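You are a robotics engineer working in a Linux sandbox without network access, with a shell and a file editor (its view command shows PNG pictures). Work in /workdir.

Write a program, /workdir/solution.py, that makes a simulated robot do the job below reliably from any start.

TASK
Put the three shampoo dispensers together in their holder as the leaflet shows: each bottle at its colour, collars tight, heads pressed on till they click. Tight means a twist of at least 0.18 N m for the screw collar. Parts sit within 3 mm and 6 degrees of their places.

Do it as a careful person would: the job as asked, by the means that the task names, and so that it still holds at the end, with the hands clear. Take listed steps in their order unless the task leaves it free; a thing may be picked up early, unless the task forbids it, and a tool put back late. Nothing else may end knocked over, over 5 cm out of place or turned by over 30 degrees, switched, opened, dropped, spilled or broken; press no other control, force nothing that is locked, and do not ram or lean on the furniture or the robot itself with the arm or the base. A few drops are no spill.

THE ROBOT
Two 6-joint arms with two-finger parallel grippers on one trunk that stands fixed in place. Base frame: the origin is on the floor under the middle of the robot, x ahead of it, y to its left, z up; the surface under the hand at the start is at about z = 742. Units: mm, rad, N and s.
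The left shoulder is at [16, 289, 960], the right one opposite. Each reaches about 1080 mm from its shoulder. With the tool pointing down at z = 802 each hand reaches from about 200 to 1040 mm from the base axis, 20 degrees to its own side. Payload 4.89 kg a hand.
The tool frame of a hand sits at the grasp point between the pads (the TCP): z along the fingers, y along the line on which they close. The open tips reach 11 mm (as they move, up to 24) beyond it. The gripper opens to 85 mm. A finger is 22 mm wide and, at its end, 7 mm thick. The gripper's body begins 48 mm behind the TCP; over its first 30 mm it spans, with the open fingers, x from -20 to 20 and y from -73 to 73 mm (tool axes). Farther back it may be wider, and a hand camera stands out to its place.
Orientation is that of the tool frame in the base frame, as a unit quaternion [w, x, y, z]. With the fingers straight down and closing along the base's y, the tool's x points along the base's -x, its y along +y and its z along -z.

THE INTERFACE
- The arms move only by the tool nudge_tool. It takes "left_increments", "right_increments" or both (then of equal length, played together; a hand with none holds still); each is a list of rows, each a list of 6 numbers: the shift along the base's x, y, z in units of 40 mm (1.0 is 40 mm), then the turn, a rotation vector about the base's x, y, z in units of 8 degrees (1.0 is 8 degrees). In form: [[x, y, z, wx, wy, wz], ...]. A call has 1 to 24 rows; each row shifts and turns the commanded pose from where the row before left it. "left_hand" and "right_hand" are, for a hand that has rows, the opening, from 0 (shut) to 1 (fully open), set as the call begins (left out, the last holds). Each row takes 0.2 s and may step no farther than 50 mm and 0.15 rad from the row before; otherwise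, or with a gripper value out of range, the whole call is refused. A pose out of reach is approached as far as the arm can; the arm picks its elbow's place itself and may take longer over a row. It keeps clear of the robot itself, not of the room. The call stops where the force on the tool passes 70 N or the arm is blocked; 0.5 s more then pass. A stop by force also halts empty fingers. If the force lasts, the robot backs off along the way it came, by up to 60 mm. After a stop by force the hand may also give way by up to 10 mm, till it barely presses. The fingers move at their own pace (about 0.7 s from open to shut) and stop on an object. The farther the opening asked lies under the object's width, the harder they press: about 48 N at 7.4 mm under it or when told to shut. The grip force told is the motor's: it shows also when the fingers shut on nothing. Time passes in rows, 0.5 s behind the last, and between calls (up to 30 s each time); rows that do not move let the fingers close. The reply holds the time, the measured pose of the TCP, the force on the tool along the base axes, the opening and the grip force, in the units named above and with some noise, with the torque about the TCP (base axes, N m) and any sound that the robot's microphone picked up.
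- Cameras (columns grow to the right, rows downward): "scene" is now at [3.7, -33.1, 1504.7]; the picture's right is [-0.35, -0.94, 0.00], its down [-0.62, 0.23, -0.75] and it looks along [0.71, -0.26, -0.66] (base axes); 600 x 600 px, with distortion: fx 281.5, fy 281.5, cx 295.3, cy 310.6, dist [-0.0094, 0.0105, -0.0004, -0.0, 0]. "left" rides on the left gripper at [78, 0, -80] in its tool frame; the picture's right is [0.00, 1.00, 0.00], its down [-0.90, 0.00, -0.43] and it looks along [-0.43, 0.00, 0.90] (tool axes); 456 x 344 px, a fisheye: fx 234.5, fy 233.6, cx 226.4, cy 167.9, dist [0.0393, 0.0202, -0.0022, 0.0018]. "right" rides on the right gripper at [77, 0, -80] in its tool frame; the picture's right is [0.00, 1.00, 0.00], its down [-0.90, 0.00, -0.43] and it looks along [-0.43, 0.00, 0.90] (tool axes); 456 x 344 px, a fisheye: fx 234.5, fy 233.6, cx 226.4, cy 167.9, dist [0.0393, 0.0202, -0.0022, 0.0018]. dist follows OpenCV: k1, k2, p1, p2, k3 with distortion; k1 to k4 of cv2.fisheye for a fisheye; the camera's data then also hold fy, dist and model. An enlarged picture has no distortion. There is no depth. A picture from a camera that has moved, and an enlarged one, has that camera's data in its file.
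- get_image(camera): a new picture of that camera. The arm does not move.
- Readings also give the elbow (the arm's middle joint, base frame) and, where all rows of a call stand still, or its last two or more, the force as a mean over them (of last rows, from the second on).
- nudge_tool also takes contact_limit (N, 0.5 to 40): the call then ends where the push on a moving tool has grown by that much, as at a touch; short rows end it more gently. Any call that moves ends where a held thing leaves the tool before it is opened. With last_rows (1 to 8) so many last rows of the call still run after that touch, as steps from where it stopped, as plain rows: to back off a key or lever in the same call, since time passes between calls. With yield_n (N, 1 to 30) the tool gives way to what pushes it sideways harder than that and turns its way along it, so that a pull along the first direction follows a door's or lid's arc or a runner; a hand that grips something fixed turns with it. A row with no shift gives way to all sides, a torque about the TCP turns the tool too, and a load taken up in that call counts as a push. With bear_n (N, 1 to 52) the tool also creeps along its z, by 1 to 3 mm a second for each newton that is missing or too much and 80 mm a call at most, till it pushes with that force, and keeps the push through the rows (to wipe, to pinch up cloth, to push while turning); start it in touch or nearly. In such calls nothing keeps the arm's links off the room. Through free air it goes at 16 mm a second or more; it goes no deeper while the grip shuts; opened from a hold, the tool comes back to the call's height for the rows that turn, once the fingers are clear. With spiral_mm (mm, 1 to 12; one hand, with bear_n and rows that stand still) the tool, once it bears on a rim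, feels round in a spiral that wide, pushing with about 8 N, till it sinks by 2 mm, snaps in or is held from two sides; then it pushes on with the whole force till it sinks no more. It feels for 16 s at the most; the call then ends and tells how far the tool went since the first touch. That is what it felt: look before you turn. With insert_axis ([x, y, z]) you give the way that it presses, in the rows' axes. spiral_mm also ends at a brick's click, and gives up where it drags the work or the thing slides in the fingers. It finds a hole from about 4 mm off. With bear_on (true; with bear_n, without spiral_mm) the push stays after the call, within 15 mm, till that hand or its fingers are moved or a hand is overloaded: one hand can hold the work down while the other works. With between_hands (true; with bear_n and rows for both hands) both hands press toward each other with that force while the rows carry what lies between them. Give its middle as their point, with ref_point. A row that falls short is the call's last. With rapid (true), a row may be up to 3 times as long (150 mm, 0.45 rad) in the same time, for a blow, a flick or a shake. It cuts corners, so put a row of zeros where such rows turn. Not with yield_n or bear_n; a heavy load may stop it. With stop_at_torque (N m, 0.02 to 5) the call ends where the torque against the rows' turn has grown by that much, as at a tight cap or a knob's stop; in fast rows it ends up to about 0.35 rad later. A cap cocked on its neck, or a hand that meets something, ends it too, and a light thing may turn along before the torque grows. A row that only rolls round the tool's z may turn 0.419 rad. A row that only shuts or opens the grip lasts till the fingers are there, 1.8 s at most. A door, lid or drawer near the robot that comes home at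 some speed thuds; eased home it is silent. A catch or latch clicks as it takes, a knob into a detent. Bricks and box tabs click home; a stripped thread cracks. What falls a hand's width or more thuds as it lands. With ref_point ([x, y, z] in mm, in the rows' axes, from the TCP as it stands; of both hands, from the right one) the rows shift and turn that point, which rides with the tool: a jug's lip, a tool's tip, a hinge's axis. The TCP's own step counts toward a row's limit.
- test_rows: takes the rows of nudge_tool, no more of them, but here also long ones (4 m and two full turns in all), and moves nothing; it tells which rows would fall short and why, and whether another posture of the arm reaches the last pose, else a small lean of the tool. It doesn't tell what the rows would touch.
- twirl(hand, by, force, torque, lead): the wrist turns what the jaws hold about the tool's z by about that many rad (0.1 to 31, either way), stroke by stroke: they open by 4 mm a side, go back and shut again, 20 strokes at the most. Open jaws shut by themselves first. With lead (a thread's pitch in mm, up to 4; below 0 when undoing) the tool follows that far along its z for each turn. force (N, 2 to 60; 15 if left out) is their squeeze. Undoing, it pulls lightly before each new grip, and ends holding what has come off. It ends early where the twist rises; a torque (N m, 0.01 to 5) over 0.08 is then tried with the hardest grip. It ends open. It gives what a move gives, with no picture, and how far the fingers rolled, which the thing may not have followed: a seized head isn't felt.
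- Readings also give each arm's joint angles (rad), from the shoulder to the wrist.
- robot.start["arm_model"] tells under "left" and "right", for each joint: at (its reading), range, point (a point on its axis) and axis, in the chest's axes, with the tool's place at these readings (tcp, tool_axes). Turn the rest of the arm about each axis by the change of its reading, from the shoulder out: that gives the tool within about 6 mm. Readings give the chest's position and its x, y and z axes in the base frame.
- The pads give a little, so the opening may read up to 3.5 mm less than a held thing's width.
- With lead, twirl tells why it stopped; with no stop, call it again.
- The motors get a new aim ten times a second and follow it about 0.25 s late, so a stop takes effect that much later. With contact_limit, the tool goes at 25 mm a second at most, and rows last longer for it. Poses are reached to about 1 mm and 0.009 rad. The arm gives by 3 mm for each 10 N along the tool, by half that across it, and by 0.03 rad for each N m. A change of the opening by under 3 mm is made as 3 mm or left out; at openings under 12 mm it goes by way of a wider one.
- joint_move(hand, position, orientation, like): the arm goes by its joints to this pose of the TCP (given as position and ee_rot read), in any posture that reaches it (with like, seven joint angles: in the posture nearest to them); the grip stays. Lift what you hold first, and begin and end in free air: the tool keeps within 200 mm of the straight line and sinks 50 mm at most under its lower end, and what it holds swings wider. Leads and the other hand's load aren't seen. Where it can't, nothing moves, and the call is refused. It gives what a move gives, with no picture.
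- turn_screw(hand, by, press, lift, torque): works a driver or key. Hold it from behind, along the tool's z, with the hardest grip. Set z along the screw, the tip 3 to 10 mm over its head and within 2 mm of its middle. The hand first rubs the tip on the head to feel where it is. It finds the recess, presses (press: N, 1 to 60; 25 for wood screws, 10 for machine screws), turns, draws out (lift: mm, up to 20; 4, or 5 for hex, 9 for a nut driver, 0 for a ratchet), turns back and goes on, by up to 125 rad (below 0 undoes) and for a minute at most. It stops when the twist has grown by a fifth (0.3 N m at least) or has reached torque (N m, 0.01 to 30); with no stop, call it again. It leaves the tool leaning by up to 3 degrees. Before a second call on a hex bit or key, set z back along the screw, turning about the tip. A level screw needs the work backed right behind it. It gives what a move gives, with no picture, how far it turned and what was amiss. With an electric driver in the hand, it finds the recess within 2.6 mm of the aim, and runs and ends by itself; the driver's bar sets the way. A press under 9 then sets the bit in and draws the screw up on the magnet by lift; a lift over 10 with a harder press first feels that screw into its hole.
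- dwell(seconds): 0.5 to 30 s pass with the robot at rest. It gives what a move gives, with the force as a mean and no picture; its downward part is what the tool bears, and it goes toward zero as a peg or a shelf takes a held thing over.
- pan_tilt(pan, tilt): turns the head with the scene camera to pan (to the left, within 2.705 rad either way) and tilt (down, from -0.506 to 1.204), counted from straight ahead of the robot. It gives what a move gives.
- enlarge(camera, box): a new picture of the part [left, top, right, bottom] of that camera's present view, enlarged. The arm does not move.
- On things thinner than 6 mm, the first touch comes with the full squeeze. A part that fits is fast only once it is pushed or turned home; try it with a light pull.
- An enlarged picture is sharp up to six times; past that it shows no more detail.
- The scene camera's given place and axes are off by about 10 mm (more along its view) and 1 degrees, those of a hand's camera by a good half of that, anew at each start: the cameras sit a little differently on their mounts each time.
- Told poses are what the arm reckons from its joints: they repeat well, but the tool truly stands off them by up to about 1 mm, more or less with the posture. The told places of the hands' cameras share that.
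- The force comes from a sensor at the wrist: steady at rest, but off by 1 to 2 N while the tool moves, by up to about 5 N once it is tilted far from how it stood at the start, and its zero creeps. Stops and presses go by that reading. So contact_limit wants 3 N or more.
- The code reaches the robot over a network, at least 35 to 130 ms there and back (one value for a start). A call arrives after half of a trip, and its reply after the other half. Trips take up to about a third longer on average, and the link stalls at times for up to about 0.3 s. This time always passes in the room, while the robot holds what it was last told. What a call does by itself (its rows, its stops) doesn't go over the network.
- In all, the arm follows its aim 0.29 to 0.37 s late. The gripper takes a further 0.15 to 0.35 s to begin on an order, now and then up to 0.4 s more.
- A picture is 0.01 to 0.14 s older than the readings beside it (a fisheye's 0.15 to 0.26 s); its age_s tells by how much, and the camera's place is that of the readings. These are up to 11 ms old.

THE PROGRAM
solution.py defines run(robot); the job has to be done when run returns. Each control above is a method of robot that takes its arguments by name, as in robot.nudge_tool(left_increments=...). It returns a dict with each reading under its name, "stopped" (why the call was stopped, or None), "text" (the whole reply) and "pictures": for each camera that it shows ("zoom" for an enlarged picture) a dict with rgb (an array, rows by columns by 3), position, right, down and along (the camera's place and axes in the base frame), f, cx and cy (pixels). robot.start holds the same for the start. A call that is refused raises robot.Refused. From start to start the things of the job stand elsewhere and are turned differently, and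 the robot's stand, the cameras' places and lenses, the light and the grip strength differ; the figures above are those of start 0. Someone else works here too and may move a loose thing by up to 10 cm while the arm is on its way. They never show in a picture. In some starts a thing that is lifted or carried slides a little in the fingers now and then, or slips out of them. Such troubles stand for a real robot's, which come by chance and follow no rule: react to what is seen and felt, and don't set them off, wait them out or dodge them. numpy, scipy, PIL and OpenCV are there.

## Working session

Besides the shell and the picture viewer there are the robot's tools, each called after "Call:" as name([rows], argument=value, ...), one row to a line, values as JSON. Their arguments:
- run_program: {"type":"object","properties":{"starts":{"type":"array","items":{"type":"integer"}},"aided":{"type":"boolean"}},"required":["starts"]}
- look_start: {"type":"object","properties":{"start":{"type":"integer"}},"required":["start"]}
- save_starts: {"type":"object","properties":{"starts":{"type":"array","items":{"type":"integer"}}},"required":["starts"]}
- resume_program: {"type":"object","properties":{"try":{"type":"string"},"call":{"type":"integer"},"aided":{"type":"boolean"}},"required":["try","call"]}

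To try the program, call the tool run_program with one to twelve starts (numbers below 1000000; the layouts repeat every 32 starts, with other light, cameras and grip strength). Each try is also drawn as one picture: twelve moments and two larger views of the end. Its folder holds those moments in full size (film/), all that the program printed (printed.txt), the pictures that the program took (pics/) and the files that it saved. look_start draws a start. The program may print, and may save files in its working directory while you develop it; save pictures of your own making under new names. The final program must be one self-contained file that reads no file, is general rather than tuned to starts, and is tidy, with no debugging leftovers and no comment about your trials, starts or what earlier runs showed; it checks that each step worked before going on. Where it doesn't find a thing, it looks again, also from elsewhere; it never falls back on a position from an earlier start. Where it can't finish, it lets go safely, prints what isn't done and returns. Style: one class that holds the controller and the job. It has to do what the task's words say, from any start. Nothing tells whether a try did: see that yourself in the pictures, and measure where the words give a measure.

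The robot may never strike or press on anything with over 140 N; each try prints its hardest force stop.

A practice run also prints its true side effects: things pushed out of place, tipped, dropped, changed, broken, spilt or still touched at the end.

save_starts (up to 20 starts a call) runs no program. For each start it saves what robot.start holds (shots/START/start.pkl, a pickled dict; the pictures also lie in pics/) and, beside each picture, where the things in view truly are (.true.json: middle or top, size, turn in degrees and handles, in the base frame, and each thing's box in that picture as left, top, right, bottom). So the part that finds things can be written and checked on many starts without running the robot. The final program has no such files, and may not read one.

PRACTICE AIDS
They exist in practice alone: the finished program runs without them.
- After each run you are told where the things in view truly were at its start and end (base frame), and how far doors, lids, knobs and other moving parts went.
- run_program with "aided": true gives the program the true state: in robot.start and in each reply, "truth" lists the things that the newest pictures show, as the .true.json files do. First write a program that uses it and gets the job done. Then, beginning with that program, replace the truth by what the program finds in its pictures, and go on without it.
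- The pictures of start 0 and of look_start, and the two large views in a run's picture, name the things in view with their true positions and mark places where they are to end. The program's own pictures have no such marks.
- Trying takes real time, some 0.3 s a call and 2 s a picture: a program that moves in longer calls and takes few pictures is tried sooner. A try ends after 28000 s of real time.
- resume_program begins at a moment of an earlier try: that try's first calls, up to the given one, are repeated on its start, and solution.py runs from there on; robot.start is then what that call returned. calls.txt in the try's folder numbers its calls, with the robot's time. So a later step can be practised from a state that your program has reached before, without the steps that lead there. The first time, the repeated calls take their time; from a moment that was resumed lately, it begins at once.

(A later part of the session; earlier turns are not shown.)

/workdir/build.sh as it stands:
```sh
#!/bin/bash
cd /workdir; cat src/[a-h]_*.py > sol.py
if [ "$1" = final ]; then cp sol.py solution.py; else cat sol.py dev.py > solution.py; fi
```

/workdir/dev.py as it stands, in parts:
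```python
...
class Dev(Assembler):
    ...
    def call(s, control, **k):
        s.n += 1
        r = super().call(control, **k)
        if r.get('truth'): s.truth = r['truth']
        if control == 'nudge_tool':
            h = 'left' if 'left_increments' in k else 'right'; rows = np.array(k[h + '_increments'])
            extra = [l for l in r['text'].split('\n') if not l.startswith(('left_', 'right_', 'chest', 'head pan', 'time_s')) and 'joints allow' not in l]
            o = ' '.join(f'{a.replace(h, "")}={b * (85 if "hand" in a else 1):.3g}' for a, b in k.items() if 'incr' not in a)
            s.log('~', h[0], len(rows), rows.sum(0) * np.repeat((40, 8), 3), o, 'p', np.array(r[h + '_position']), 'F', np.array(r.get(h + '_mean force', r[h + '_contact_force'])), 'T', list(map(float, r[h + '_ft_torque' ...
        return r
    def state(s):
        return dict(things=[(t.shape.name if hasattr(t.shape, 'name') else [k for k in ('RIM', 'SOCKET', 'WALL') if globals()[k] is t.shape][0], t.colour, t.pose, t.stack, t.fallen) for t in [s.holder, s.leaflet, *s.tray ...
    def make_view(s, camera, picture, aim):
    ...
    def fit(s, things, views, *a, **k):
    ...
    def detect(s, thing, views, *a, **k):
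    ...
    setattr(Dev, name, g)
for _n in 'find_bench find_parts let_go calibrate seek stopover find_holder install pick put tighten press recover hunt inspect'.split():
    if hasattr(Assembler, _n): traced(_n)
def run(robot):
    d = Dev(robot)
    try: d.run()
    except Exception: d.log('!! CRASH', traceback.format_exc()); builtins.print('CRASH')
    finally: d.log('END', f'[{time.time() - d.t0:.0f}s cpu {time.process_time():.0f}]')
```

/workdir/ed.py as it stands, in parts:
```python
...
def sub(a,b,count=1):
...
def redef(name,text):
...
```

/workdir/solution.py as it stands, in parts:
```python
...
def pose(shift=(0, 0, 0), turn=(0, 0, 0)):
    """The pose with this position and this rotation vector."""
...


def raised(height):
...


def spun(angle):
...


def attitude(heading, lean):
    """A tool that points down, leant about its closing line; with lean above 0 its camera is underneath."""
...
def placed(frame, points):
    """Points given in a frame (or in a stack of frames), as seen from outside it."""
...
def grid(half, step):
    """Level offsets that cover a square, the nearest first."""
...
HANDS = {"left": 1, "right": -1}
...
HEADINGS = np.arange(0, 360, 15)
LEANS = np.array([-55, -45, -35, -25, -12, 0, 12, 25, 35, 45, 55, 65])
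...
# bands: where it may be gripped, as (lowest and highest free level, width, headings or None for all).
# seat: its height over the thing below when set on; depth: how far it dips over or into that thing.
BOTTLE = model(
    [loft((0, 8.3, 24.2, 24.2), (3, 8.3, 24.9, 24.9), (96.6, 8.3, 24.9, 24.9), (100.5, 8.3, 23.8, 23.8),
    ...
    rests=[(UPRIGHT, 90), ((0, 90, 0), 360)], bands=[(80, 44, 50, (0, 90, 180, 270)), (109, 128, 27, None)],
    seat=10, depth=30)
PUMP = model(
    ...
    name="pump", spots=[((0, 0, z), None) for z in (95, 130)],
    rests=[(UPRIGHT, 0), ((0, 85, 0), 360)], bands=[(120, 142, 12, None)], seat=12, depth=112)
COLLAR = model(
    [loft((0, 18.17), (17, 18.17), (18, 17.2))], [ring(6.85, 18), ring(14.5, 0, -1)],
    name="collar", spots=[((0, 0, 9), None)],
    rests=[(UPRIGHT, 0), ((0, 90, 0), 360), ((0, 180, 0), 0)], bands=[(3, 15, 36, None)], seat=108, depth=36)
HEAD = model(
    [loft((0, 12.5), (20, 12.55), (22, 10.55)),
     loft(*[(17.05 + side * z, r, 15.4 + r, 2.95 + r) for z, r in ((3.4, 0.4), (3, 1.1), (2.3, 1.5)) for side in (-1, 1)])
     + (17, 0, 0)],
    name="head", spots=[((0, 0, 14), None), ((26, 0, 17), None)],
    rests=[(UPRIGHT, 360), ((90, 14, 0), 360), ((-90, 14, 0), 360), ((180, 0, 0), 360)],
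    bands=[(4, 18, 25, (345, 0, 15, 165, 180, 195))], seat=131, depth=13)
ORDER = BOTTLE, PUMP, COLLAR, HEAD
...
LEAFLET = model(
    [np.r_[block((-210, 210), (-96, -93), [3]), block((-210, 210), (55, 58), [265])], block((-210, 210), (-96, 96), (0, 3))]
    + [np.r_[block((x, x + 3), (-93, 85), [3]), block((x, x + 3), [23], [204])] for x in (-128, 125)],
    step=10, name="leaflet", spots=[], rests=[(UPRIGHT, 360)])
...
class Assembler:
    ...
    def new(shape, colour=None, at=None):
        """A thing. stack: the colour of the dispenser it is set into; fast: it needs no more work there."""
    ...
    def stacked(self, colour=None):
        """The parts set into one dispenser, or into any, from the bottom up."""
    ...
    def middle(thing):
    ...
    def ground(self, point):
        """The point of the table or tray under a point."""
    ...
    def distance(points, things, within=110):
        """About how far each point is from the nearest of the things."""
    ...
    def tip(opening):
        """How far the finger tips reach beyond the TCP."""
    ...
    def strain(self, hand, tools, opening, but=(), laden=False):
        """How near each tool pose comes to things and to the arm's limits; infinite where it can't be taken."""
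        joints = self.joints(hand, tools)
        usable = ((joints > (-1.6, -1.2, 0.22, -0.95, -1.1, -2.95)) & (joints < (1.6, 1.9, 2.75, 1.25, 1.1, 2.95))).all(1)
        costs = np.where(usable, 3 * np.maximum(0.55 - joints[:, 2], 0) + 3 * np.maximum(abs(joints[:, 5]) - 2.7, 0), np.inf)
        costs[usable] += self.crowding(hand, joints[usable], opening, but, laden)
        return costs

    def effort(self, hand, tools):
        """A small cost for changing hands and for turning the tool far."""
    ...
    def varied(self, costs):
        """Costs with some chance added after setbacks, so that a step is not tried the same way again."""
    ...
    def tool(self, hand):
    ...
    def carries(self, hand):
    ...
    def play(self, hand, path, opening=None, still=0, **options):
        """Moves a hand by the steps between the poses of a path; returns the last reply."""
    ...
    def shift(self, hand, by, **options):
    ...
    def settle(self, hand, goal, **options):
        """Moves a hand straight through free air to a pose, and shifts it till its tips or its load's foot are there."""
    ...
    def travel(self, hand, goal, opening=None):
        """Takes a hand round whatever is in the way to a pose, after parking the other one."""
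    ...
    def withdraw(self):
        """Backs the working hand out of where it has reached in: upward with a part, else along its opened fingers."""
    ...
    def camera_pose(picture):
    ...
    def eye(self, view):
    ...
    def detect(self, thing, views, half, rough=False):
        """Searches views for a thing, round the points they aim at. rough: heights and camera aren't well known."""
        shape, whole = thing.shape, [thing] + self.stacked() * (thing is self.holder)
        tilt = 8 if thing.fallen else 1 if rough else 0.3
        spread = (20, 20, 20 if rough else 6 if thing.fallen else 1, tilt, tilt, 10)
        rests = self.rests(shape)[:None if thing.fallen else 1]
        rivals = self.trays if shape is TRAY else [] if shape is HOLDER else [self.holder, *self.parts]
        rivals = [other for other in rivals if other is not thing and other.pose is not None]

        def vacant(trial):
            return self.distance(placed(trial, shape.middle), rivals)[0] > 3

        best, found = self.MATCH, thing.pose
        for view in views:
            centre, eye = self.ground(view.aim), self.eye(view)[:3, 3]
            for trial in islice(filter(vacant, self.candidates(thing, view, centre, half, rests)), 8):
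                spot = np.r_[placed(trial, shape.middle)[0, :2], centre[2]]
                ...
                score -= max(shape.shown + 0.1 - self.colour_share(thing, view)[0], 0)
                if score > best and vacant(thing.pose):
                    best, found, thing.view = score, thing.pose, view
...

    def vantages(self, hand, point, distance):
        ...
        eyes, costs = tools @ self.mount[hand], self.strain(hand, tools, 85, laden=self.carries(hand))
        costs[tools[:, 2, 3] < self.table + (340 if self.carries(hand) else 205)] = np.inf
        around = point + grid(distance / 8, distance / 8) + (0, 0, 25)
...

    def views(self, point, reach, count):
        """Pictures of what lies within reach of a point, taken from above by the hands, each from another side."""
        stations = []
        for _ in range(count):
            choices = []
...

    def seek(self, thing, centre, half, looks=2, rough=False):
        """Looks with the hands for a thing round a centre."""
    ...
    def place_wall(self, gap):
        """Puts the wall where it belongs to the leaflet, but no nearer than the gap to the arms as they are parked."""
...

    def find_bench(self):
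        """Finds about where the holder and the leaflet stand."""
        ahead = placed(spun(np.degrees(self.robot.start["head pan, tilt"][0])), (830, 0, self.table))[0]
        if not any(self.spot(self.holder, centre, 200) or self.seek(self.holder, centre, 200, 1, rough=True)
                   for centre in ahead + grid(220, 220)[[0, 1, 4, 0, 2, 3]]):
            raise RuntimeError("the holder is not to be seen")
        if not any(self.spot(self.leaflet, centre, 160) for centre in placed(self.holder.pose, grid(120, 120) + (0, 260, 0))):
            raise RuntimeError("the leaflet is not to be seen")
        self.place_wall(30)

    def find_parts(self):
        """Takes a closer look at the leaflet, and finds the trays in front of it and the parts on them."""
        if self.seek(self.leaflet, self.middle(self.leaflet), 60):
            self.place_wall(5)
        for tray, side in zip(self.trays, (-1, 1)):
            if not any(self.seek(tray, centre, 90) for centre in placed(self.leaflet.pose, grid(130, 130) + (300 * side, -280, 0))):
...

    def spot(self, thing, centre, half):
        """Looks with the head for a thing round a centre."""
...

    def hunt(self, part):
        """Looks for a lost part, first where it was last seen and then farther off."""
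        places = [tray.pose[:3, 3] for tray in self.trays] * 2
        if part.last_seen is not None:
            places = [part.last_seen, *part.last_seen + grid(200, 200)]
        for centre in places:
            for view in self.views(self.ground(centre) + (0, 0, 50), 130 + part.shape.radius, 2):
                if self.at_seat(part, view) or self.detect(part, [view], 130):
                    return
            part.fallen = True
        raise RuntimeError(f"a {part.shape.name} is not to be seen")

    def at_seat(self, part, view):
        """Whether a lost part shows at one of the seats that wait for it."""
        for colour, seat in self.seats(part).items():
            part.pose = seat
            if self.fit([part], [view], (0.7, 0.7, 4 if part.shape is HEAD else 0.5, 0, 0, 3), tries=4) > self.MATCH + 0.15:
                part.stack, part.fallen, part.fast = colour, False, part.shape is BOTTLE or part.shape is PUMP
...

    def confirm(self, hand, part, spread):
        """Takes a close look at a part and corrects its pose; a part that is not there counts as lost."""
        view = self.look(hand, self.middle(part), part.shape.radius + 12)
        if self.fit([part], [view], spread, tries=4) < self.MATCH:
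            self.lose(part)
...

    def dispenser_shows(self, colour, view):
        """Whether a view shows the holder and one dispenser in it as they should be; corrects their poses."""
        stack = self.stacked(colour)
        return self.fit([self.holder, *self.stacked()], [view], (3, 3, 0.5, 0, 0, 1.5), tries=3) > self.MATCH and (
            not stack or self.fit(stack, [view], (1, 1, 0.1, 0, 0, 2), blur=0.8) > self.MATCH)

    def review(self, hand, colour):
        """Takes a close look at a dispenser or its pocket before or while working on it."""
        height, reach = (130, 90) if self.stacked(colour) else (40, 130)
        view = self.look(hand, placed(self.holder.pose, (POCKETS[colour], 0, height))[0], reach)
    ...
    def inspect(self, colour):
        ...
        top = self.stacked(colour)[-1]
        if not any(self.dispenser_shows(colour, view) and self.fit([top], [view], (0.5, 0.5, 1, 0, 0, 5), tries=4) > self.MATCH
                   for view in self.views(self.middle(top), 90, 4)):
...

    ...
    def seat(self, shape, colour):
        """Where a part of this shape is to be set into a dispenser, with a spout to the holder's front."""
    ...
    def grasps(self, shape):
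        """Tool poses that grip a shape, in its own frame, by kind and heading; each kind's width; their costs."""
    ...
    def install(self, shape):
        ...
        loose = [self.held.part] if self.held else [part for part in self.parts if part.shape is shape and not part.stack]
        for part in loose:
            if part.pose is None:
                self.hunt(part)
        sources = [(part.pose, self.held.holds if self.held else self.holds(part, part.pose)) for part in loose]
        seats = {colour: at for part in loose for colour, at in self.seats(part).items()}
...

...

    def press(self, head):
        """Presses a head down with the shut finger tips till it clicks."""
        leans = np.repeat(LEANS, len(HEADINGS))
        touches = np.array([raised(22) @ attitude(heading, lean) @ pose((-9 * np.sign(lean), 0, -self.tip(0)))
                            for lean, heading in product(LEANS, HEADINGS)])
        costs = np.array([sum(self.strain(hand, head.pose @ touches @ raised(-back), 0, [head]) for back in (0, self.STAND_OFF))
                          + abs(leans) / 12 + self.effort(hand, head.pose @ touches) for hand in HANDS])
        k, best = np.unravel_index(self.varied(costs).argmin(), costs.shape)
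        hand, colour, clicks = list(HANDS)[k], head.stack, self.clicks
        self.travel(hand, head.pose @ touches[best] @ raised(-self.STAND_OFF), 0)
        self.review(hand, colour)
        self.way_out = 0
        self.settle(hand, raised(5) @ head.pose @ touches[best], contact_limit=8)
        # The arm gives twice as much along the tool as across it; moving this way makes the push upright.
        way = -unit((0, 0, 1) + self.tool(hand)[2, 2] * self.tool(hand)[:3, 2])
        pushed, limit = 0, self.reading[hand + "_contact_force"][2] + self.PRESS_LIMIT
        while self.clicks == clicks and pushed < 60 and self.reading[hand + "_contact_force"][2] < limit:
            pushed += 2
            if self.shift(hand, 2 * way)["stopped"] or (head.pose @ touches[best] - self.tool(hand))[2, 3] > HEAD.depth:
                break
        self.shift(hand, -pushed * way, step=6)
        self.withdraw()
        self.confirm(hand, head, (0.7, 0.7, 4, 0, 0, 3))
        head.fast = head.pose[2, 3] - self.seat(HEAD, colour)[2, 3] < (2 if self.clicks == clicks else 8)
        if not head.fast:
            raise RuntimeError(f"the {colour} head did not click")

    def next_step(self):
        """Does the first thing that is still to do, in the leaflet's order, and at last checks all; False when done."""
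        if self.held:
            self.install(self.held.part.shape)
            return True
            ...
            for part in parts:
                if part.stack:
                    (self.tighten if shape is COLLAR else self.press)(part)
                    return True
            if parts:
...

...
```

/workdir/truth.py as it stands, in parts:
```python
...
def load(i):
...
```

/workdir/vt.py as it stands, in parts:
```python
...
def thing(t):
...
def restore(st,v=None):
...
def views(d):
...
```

View /workdir/v/m.png

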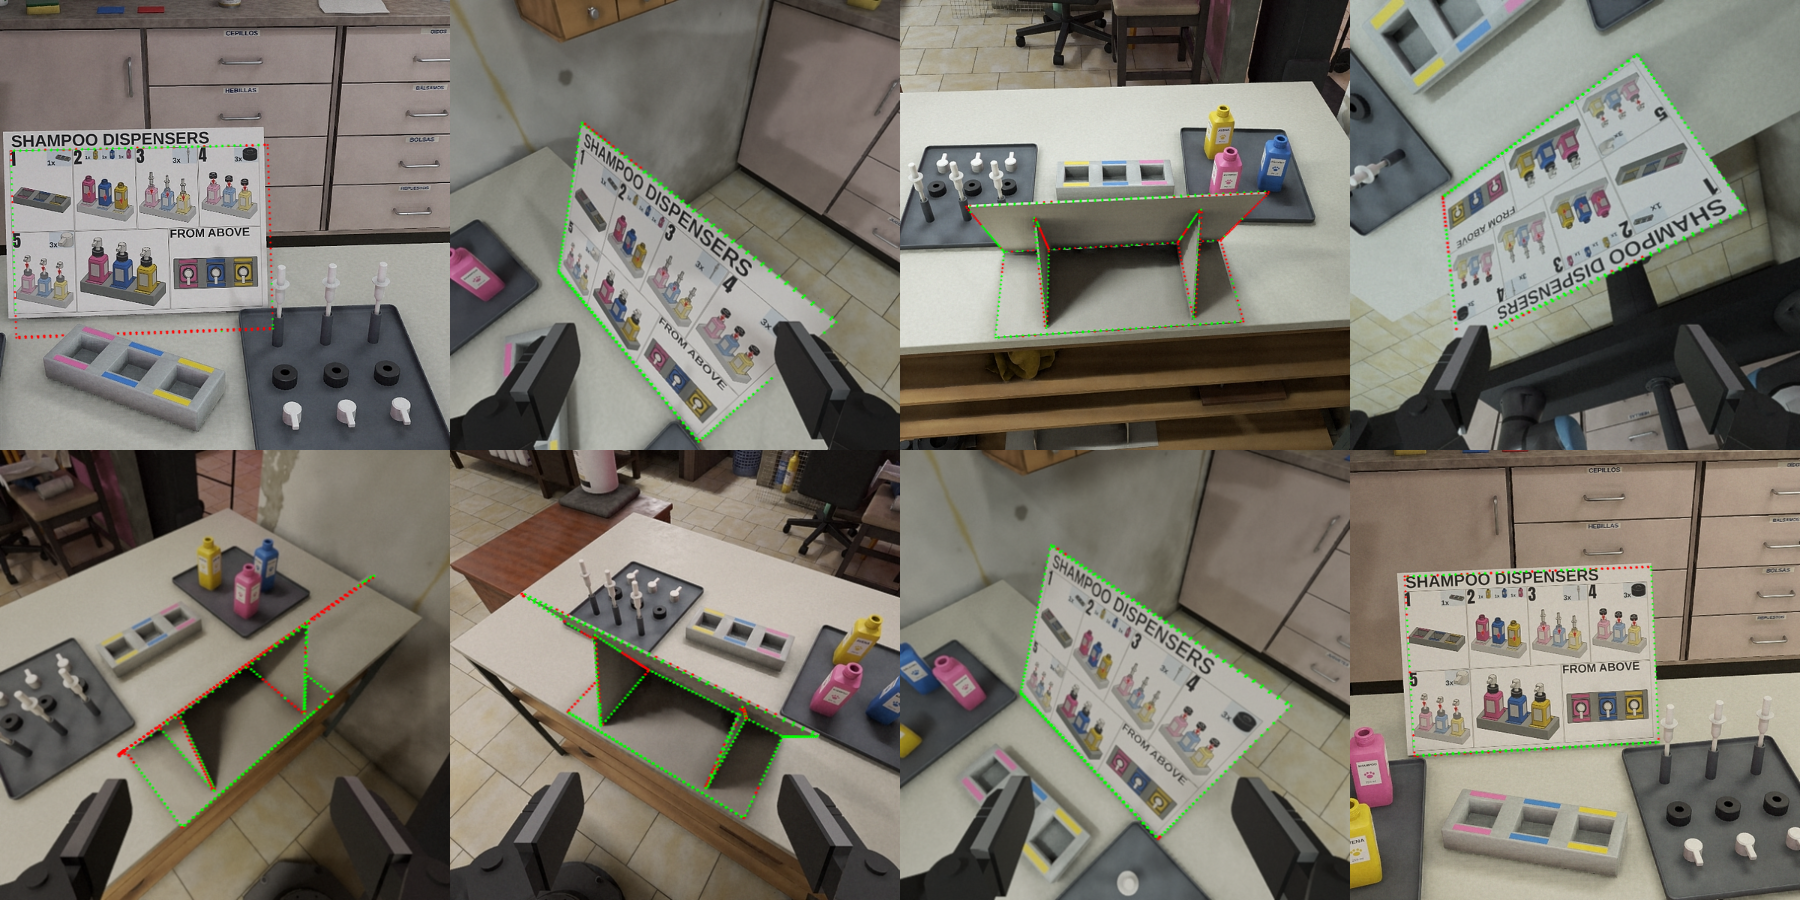

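```bash
cd /workdir; export OMP_NUM_THREADS=1 OPENBLAS_NUM_THREADS=1; cat > t2.py <<'E'
from ed import *
sub("""        def vacant(trial):
            return self.distance(placed(trial, shape.middle), rivals)[0] > 3
""","""        def likely(trial):
            if shape is LEAFLET:
                return trial[:3, 1] @ self.holder.pose[:3, 1] > 0.5
            return self.distance(placed(trial, shape.middle), rivals)[0] > 3
""")
sub("filter(vacant,","filter(likely,"); sub("and vacant(thing.pose)","and likely(thing.pose)")
redef('find_bench','''
    def find_bench(self):
        """Finds about where the holder and the leaflet stand; the leaflet, as the highest thing, with two cameras."""
        ahead = placed(spun(np.degrees(self.robot.start["head pan, tilt"][0])), (830, 0, self.table))[0]
        if not any(self.spot(self.holder, centre, 200) or self.seek(self.holder, centre, 200, 1, rough=True)
                   for centre in ahead + grid(220, 220)[[0, 1, 4, 0, 2, 3]]):
            raise RuntimeError("the holder is not to be seen")
        for centre in placed(self.holder.pose, grid(120, 120) + (0, 260, 0)):
            if self.spot(self.leaflet, centre, 160):
                face, self.leaflet.pose = placed(self.leaflet.pose, (0, -70, 130))[0], None
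                if any(self.detect(self.leaflet, [view], 170, rough=True) for view in self.views(face, 370, 2)):
                    return self.place_wall(25)
        raise RuntimeError("the leaflet is not to be seen")
''')
sub("""            if self.spot(self.leaflet, centre, 160):
""","""            if self.spot(self.leaflet, centre, 160):
                self.place_wall(30)
""")
sub('''        """Takes a closer look at the leaflet, and finds the trays in front of it and the parts on them."""
        if self.seek(self.leaflet, self.middle(self.leaflet), 60):
            self.place_wall(5)
''','''        """Finds the leaflet again, now with a calibrated camera, the trays in front of it and the parts on them."""
        self.detect(self.leaflet, [self.leaflet.view], 170)
        self.place_wall(5)
''')
sub("""        stations = []
        for _ in range(count):""","""        stations = [(self.tool(hand) @ self.mount[hand])[:3, 3] for hand in HANDS]
        for _ in range(count):""")
sub("(1.6, 1.9, 2.75, 1.25, 1.1, 2.95))).all(1)","(1.6, 1.9, 2.3, 1.25, 1.1, 2.95))).all(1)")
sub("costs[tools[:, 2, 3] < self.table + (340 if self.carries(hand) else 205)] = np.inf","costs[(tools[:, 2, 3] < self.table + (340 if self.carries(hand) else 205)) | (tools[:, 0, 3] < 400)] = np.inf")
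redef('hunt','''
    def hunt(self, part):
        """Looks for a lost part, first where it was last seen and then farther off; a second view has to bear it out."""
        places = [tray.pose[:3, 3] for tray in self.trays] * 2
        if part.last_seen is not None:
            places = [part.last_seen, *part.last_seen + grid(200, 200)]
        for centre in places:
            for view in self.views(self.ground(centre) + (0, 0, 50), 130 + part.shape.radius, 2):
                if self.at_seat(part, view) or self.detect(part, [view], 130) and any(
                        self.fit([part], [closer], (3, 3, 2, 2, 2, 5), tries=4) > self.MATCH
                        for closer in self.views(self.middle(part), part.shape.radius + 20, 2)):
                    part.fallen = part.pose[2, 2] < 0.99
                    return
                part.pose = None
            part.fallen = True
        raise RuntimeError(f"a {part.shape.name} is not to be seen")
''')
sub("(0.7, 0.7, 4 if part.shape is HEAD else 0.5, 0, 0, 3), tries=4) > self.MATCH + 0.15","part.shape.play, tries=6) > self.MATCH + 0.1")
sub("self.fit([top], [view], (0.5, 0.5, 1, 0, 0, 5), tries=4)","self.fit([top], [view], top.shape.play, tries=6)")
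sub("seat=10, depth=30)","seat=10, depth=30, play=(1, 1, 0.5, 0, 0, 3))")
sub("seat=12, depth=112)","\n    seat=12, depth=112, play=(1, 1, 0.5, 0, 0, 0))")
sub("seat=108, depth=36)","\n    seat=108, depth=36, play=(1, 1, 4, 0, 0, 0))")
sub("seat=131, depth=13)","seat=131, depth=13, play=(1, 1, 4, 4, 4, 3))")
sub(", \n    seat",",\n    seat",2)
sub("depth: how far it dips over or into that thing.","depth: how far it dips over or into that thing.\n# play: about how far off its seat it may stand (three shifts, three turns).")
redef('dispenser_shows','''
    def dispenser_shows(self, colour, view):
        """Whether a view shows the holder and one dispenser in it as they should be; corrects their poses."""
        stack = self.stacked(colour)
        if self.fit([self.holder, *self.stacked()], [view], (3, 3, 0.5, 0, 0, 1.5), tries=3) < self.MATCH:
            return False
        return (not stack or self.fit(stack, [view], (1, 1, 0.1, 0, 0, 2), blur=0.8) > self.MATCH
                or self.fit(stack[-1:], [view], stack[-1].shape.play, tries=6) > self.MATCH)
''')
sub("""        for part in loose:
            if part.pose is None:
                self.hunt(part)
""","")
sub("""                if part.stack:
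                    (self.tighten if shape is COLLAR else self.press)(part)
""","""                if part.stack or part.pose is None:
                    (self.hunt if part.pose is None else self.tighten if shape is COLLAR else self.press)(part)
""")
sub("if self.fit([part], [view], spread, tries=4) < self.MATCH:","if self.fit([part], [view], spread, tries=6) < self.MATCH:")
redef('press','''
    def press(self, head):
        """Presses a head down with the shut finger tips till it clicks, keeping its top over the stem."""
        leans, colour = np.repeat(LEANS, len(HEADINGS)), head.stack
        touches = np.array([attitude(heading, lean) @ pose((-9 * np.sign(lean), 0, -self.tip(0)))
                            for lean, heading in product(LEANS, HEADINGS)])
        tools = pose(placed(head.pose, 2 * HEAD.middle)[0]) @ touches
        costs = np.array([sum(self.strain(hand, tools @ raised(-back), 0, [head]) for back in (0, self.STAND_OFF))
                          + abs(leans) / 8 + self.effort(hand, tools) for hand in HANDS])
        k, best = np.unravel_index(self.varied(costs).argmin(), costs.shape)
        hand, clicks = list(HANDS)[k], self.clicks
        self.travel(hand, tools[best] @ raised(-self.STAND_OFF), 0)
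        self.fit([head], [self.review(hand, colour)], HEAD.play, tries=6)
        top, upright = placed(head.pose, 2 * HEAD.middle)[0], head.pose[:3, 3] + 6 * head.pose[:3, 2]
        self.way_out = 0
        self.settle(hand, pose(top + (0, 0, 4)) @ touches[best], contact_limit=8)
        pushed, force, rest = 0, 0, self.reading[hand + "_contact_force"][2]
        while self.clicks == clicks and pushed < 60 and force < self.PRESS_LIMIT:
            tips = (self.tool(hand) @ inv(touches[best]))[:3, 3]
            miss = ((upright if force > 4 else top) - tips)[:2]
            pushed += 2
            if tips[2] < top[2] - HEAD.depth or self.shift(hand, (*0.5 * miss, -2))["stopped"]:
                break
            force = self.reading[hand + "_contact_force"][2] - rest
        self.shift(hand, (0, 0, pushed), step=6)
        self.withdraw()
        self.confirm(hand, head, HEAD.play)
        head.fast = head.pose[2, 3] - self.seat(HEAD, colour)[2, 3] < (1.5 if self.clicks == clicks else 8)
        if not head.fast:
            raise RuntimeError(f"the {colour} head did not click")
''')
E
python t2.py; cat > resume.py <<'E'
"""resume.py RUN START VIEW [extra.py]: solution.py that goes on from the state at that view"""
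import sys,base64,subprocess
subprocess.run('./build.sh')
from vt import *
d=f'runs/{int(sys.argv[1]):03d}_start{sys.argv[2]}'; V_=views(d); o=V_[int(sys.argv[3])]; o={k:v for k,v in o.items() if k not in('truth','pic')}
o['lens']={};o['mount']={}
for c in ('left','right','scene'):
    j=json.load(open(f'{d}/pics/000_{c}.json')); o['lens'][c]=j
    if c!='scene':
        w=[x for x in V_.values() if x['hand']==c][0]; v=restore(w); M=inv(pose(turn=(0,180,0)))@v.camera_pose(j); M[:3,3]=(inv(v.tool(c))@v.camera_pose(w['pic']))[:3,3]; o['mount'][c]=M
open('solution.py','a').write(f'''
import base64
def restored(robot):
    st=pickle.loads(base64.b64decode({base64.b64encode(pickle.dumps(o))!r}))
    for c,l in st['lens'].items(): l['rgb']=np.zeros((600,600,3) if c=='scene' else (344,456,3))
    robot.start['pictures']=st['lens']
    v=Dev(robot); v.reading={{**st['reading'],**robot.start}}; v.mount=st['mount']; v.table=st['table']; v.mount_error=dict(st['err'])
    fixed=[v.holder,v.leaflet,*v.trays,*v.parts]
    for k,(t,(n,c,P,stack,fallen)) in enumerate(zip(fixed,st['things'])): t.pose,t.stack,t.fallen,t.fast=P,stack,fallen,st['fast'][k] if 'fast' in st else bool(stack)
    v.fixtures=[v.new(globals()[n],at=P) for n,c,P,_,_ in st['things'][len(fixed):]]
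    if st.get('held'):
        h,i,g=st['held']; p=v.parts[i]; G,W,C=v.grasps(p.shape); k=np.unravel_index(norm((G-inv(g))*(30,30,30,1),axis=(2,3)).argmin(),C.shape); H=np.full((2,*C.shape),np.inf); H[list(HANDS).index(h),k[0],k[1]]=0
        v.held=Record(hand=h,part=p,grip=g,width=W[k[0]],holds=H,clear=0); p.pose=v.tool(h)@g
    v.active=st['active']; return v
'''+(open(sys.argv[4]).read() if len(sys.argv)>4 else '''
def run(robot):
    v=restored(robot); v.raise_hands=v.find_bench=v.find_parts=v.calibrate=lambda *a:None; v.run()
'''))
E
cat > x1.py <<'E'
def run(robot):
    v=restored(robot); h='left'; part=v.held.part; end=v.seat(HEAD,'pink')
    print('short',part.pose[2,3]-end[2,3])
    r=v.play(h,[np.eye(4)],still=2,bear_n=16,spiral_mm=2,insert_axis=[0,0,-1]); print([l for l in r['text'].split('\n') if not l.startswith(('right','chest','left_j','left_e'))])
    print('short',part.pose[:3,3]-end[:3,3]); short=part.pose[2,3]-end[2,3]
    v.held=None; v.way_out=37; v.withdraw(); part.pose=raised(short)@end; v.confirm(h,part,HEAD.play); part.stack='pink'
    v.raise_hands=v.find_bench=v.find_parts=v.calibrate=lambda *a:None; v.run()
E
sed -i "s/err=dict(s.mount_error),/err=dict(s.mount_error), fast=[t.fast for t in [s.holder, s.leaflet, *s.trays, *s.parts]],/; s/if 'incr' not in a)/if 'incr' not in a and a != 'insert_axis')/" dev.py; python resume.py 20 36 401 x1.py; cat runs/020_start36/pics/000_left.json | head -c 400; sed -n 404p runs/020_start36/calls.txt
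```

```text
{"position": [493.6, 206.5, 1182.9], "right": [0.002, 1.0, 0.0006], "down": [0.9023, -0.002, 0.431], "along": [0.431, -0.0002, -0.9023], "f": 234.5, "cx": 226.4, "cy": 167.9, "fy": 233.6, "dist": [0.0393, 0.0202, -0.0022, 0.0018], "model": "fisheye", "age_s": 0.19}404 805.0 s nudge_tool
```

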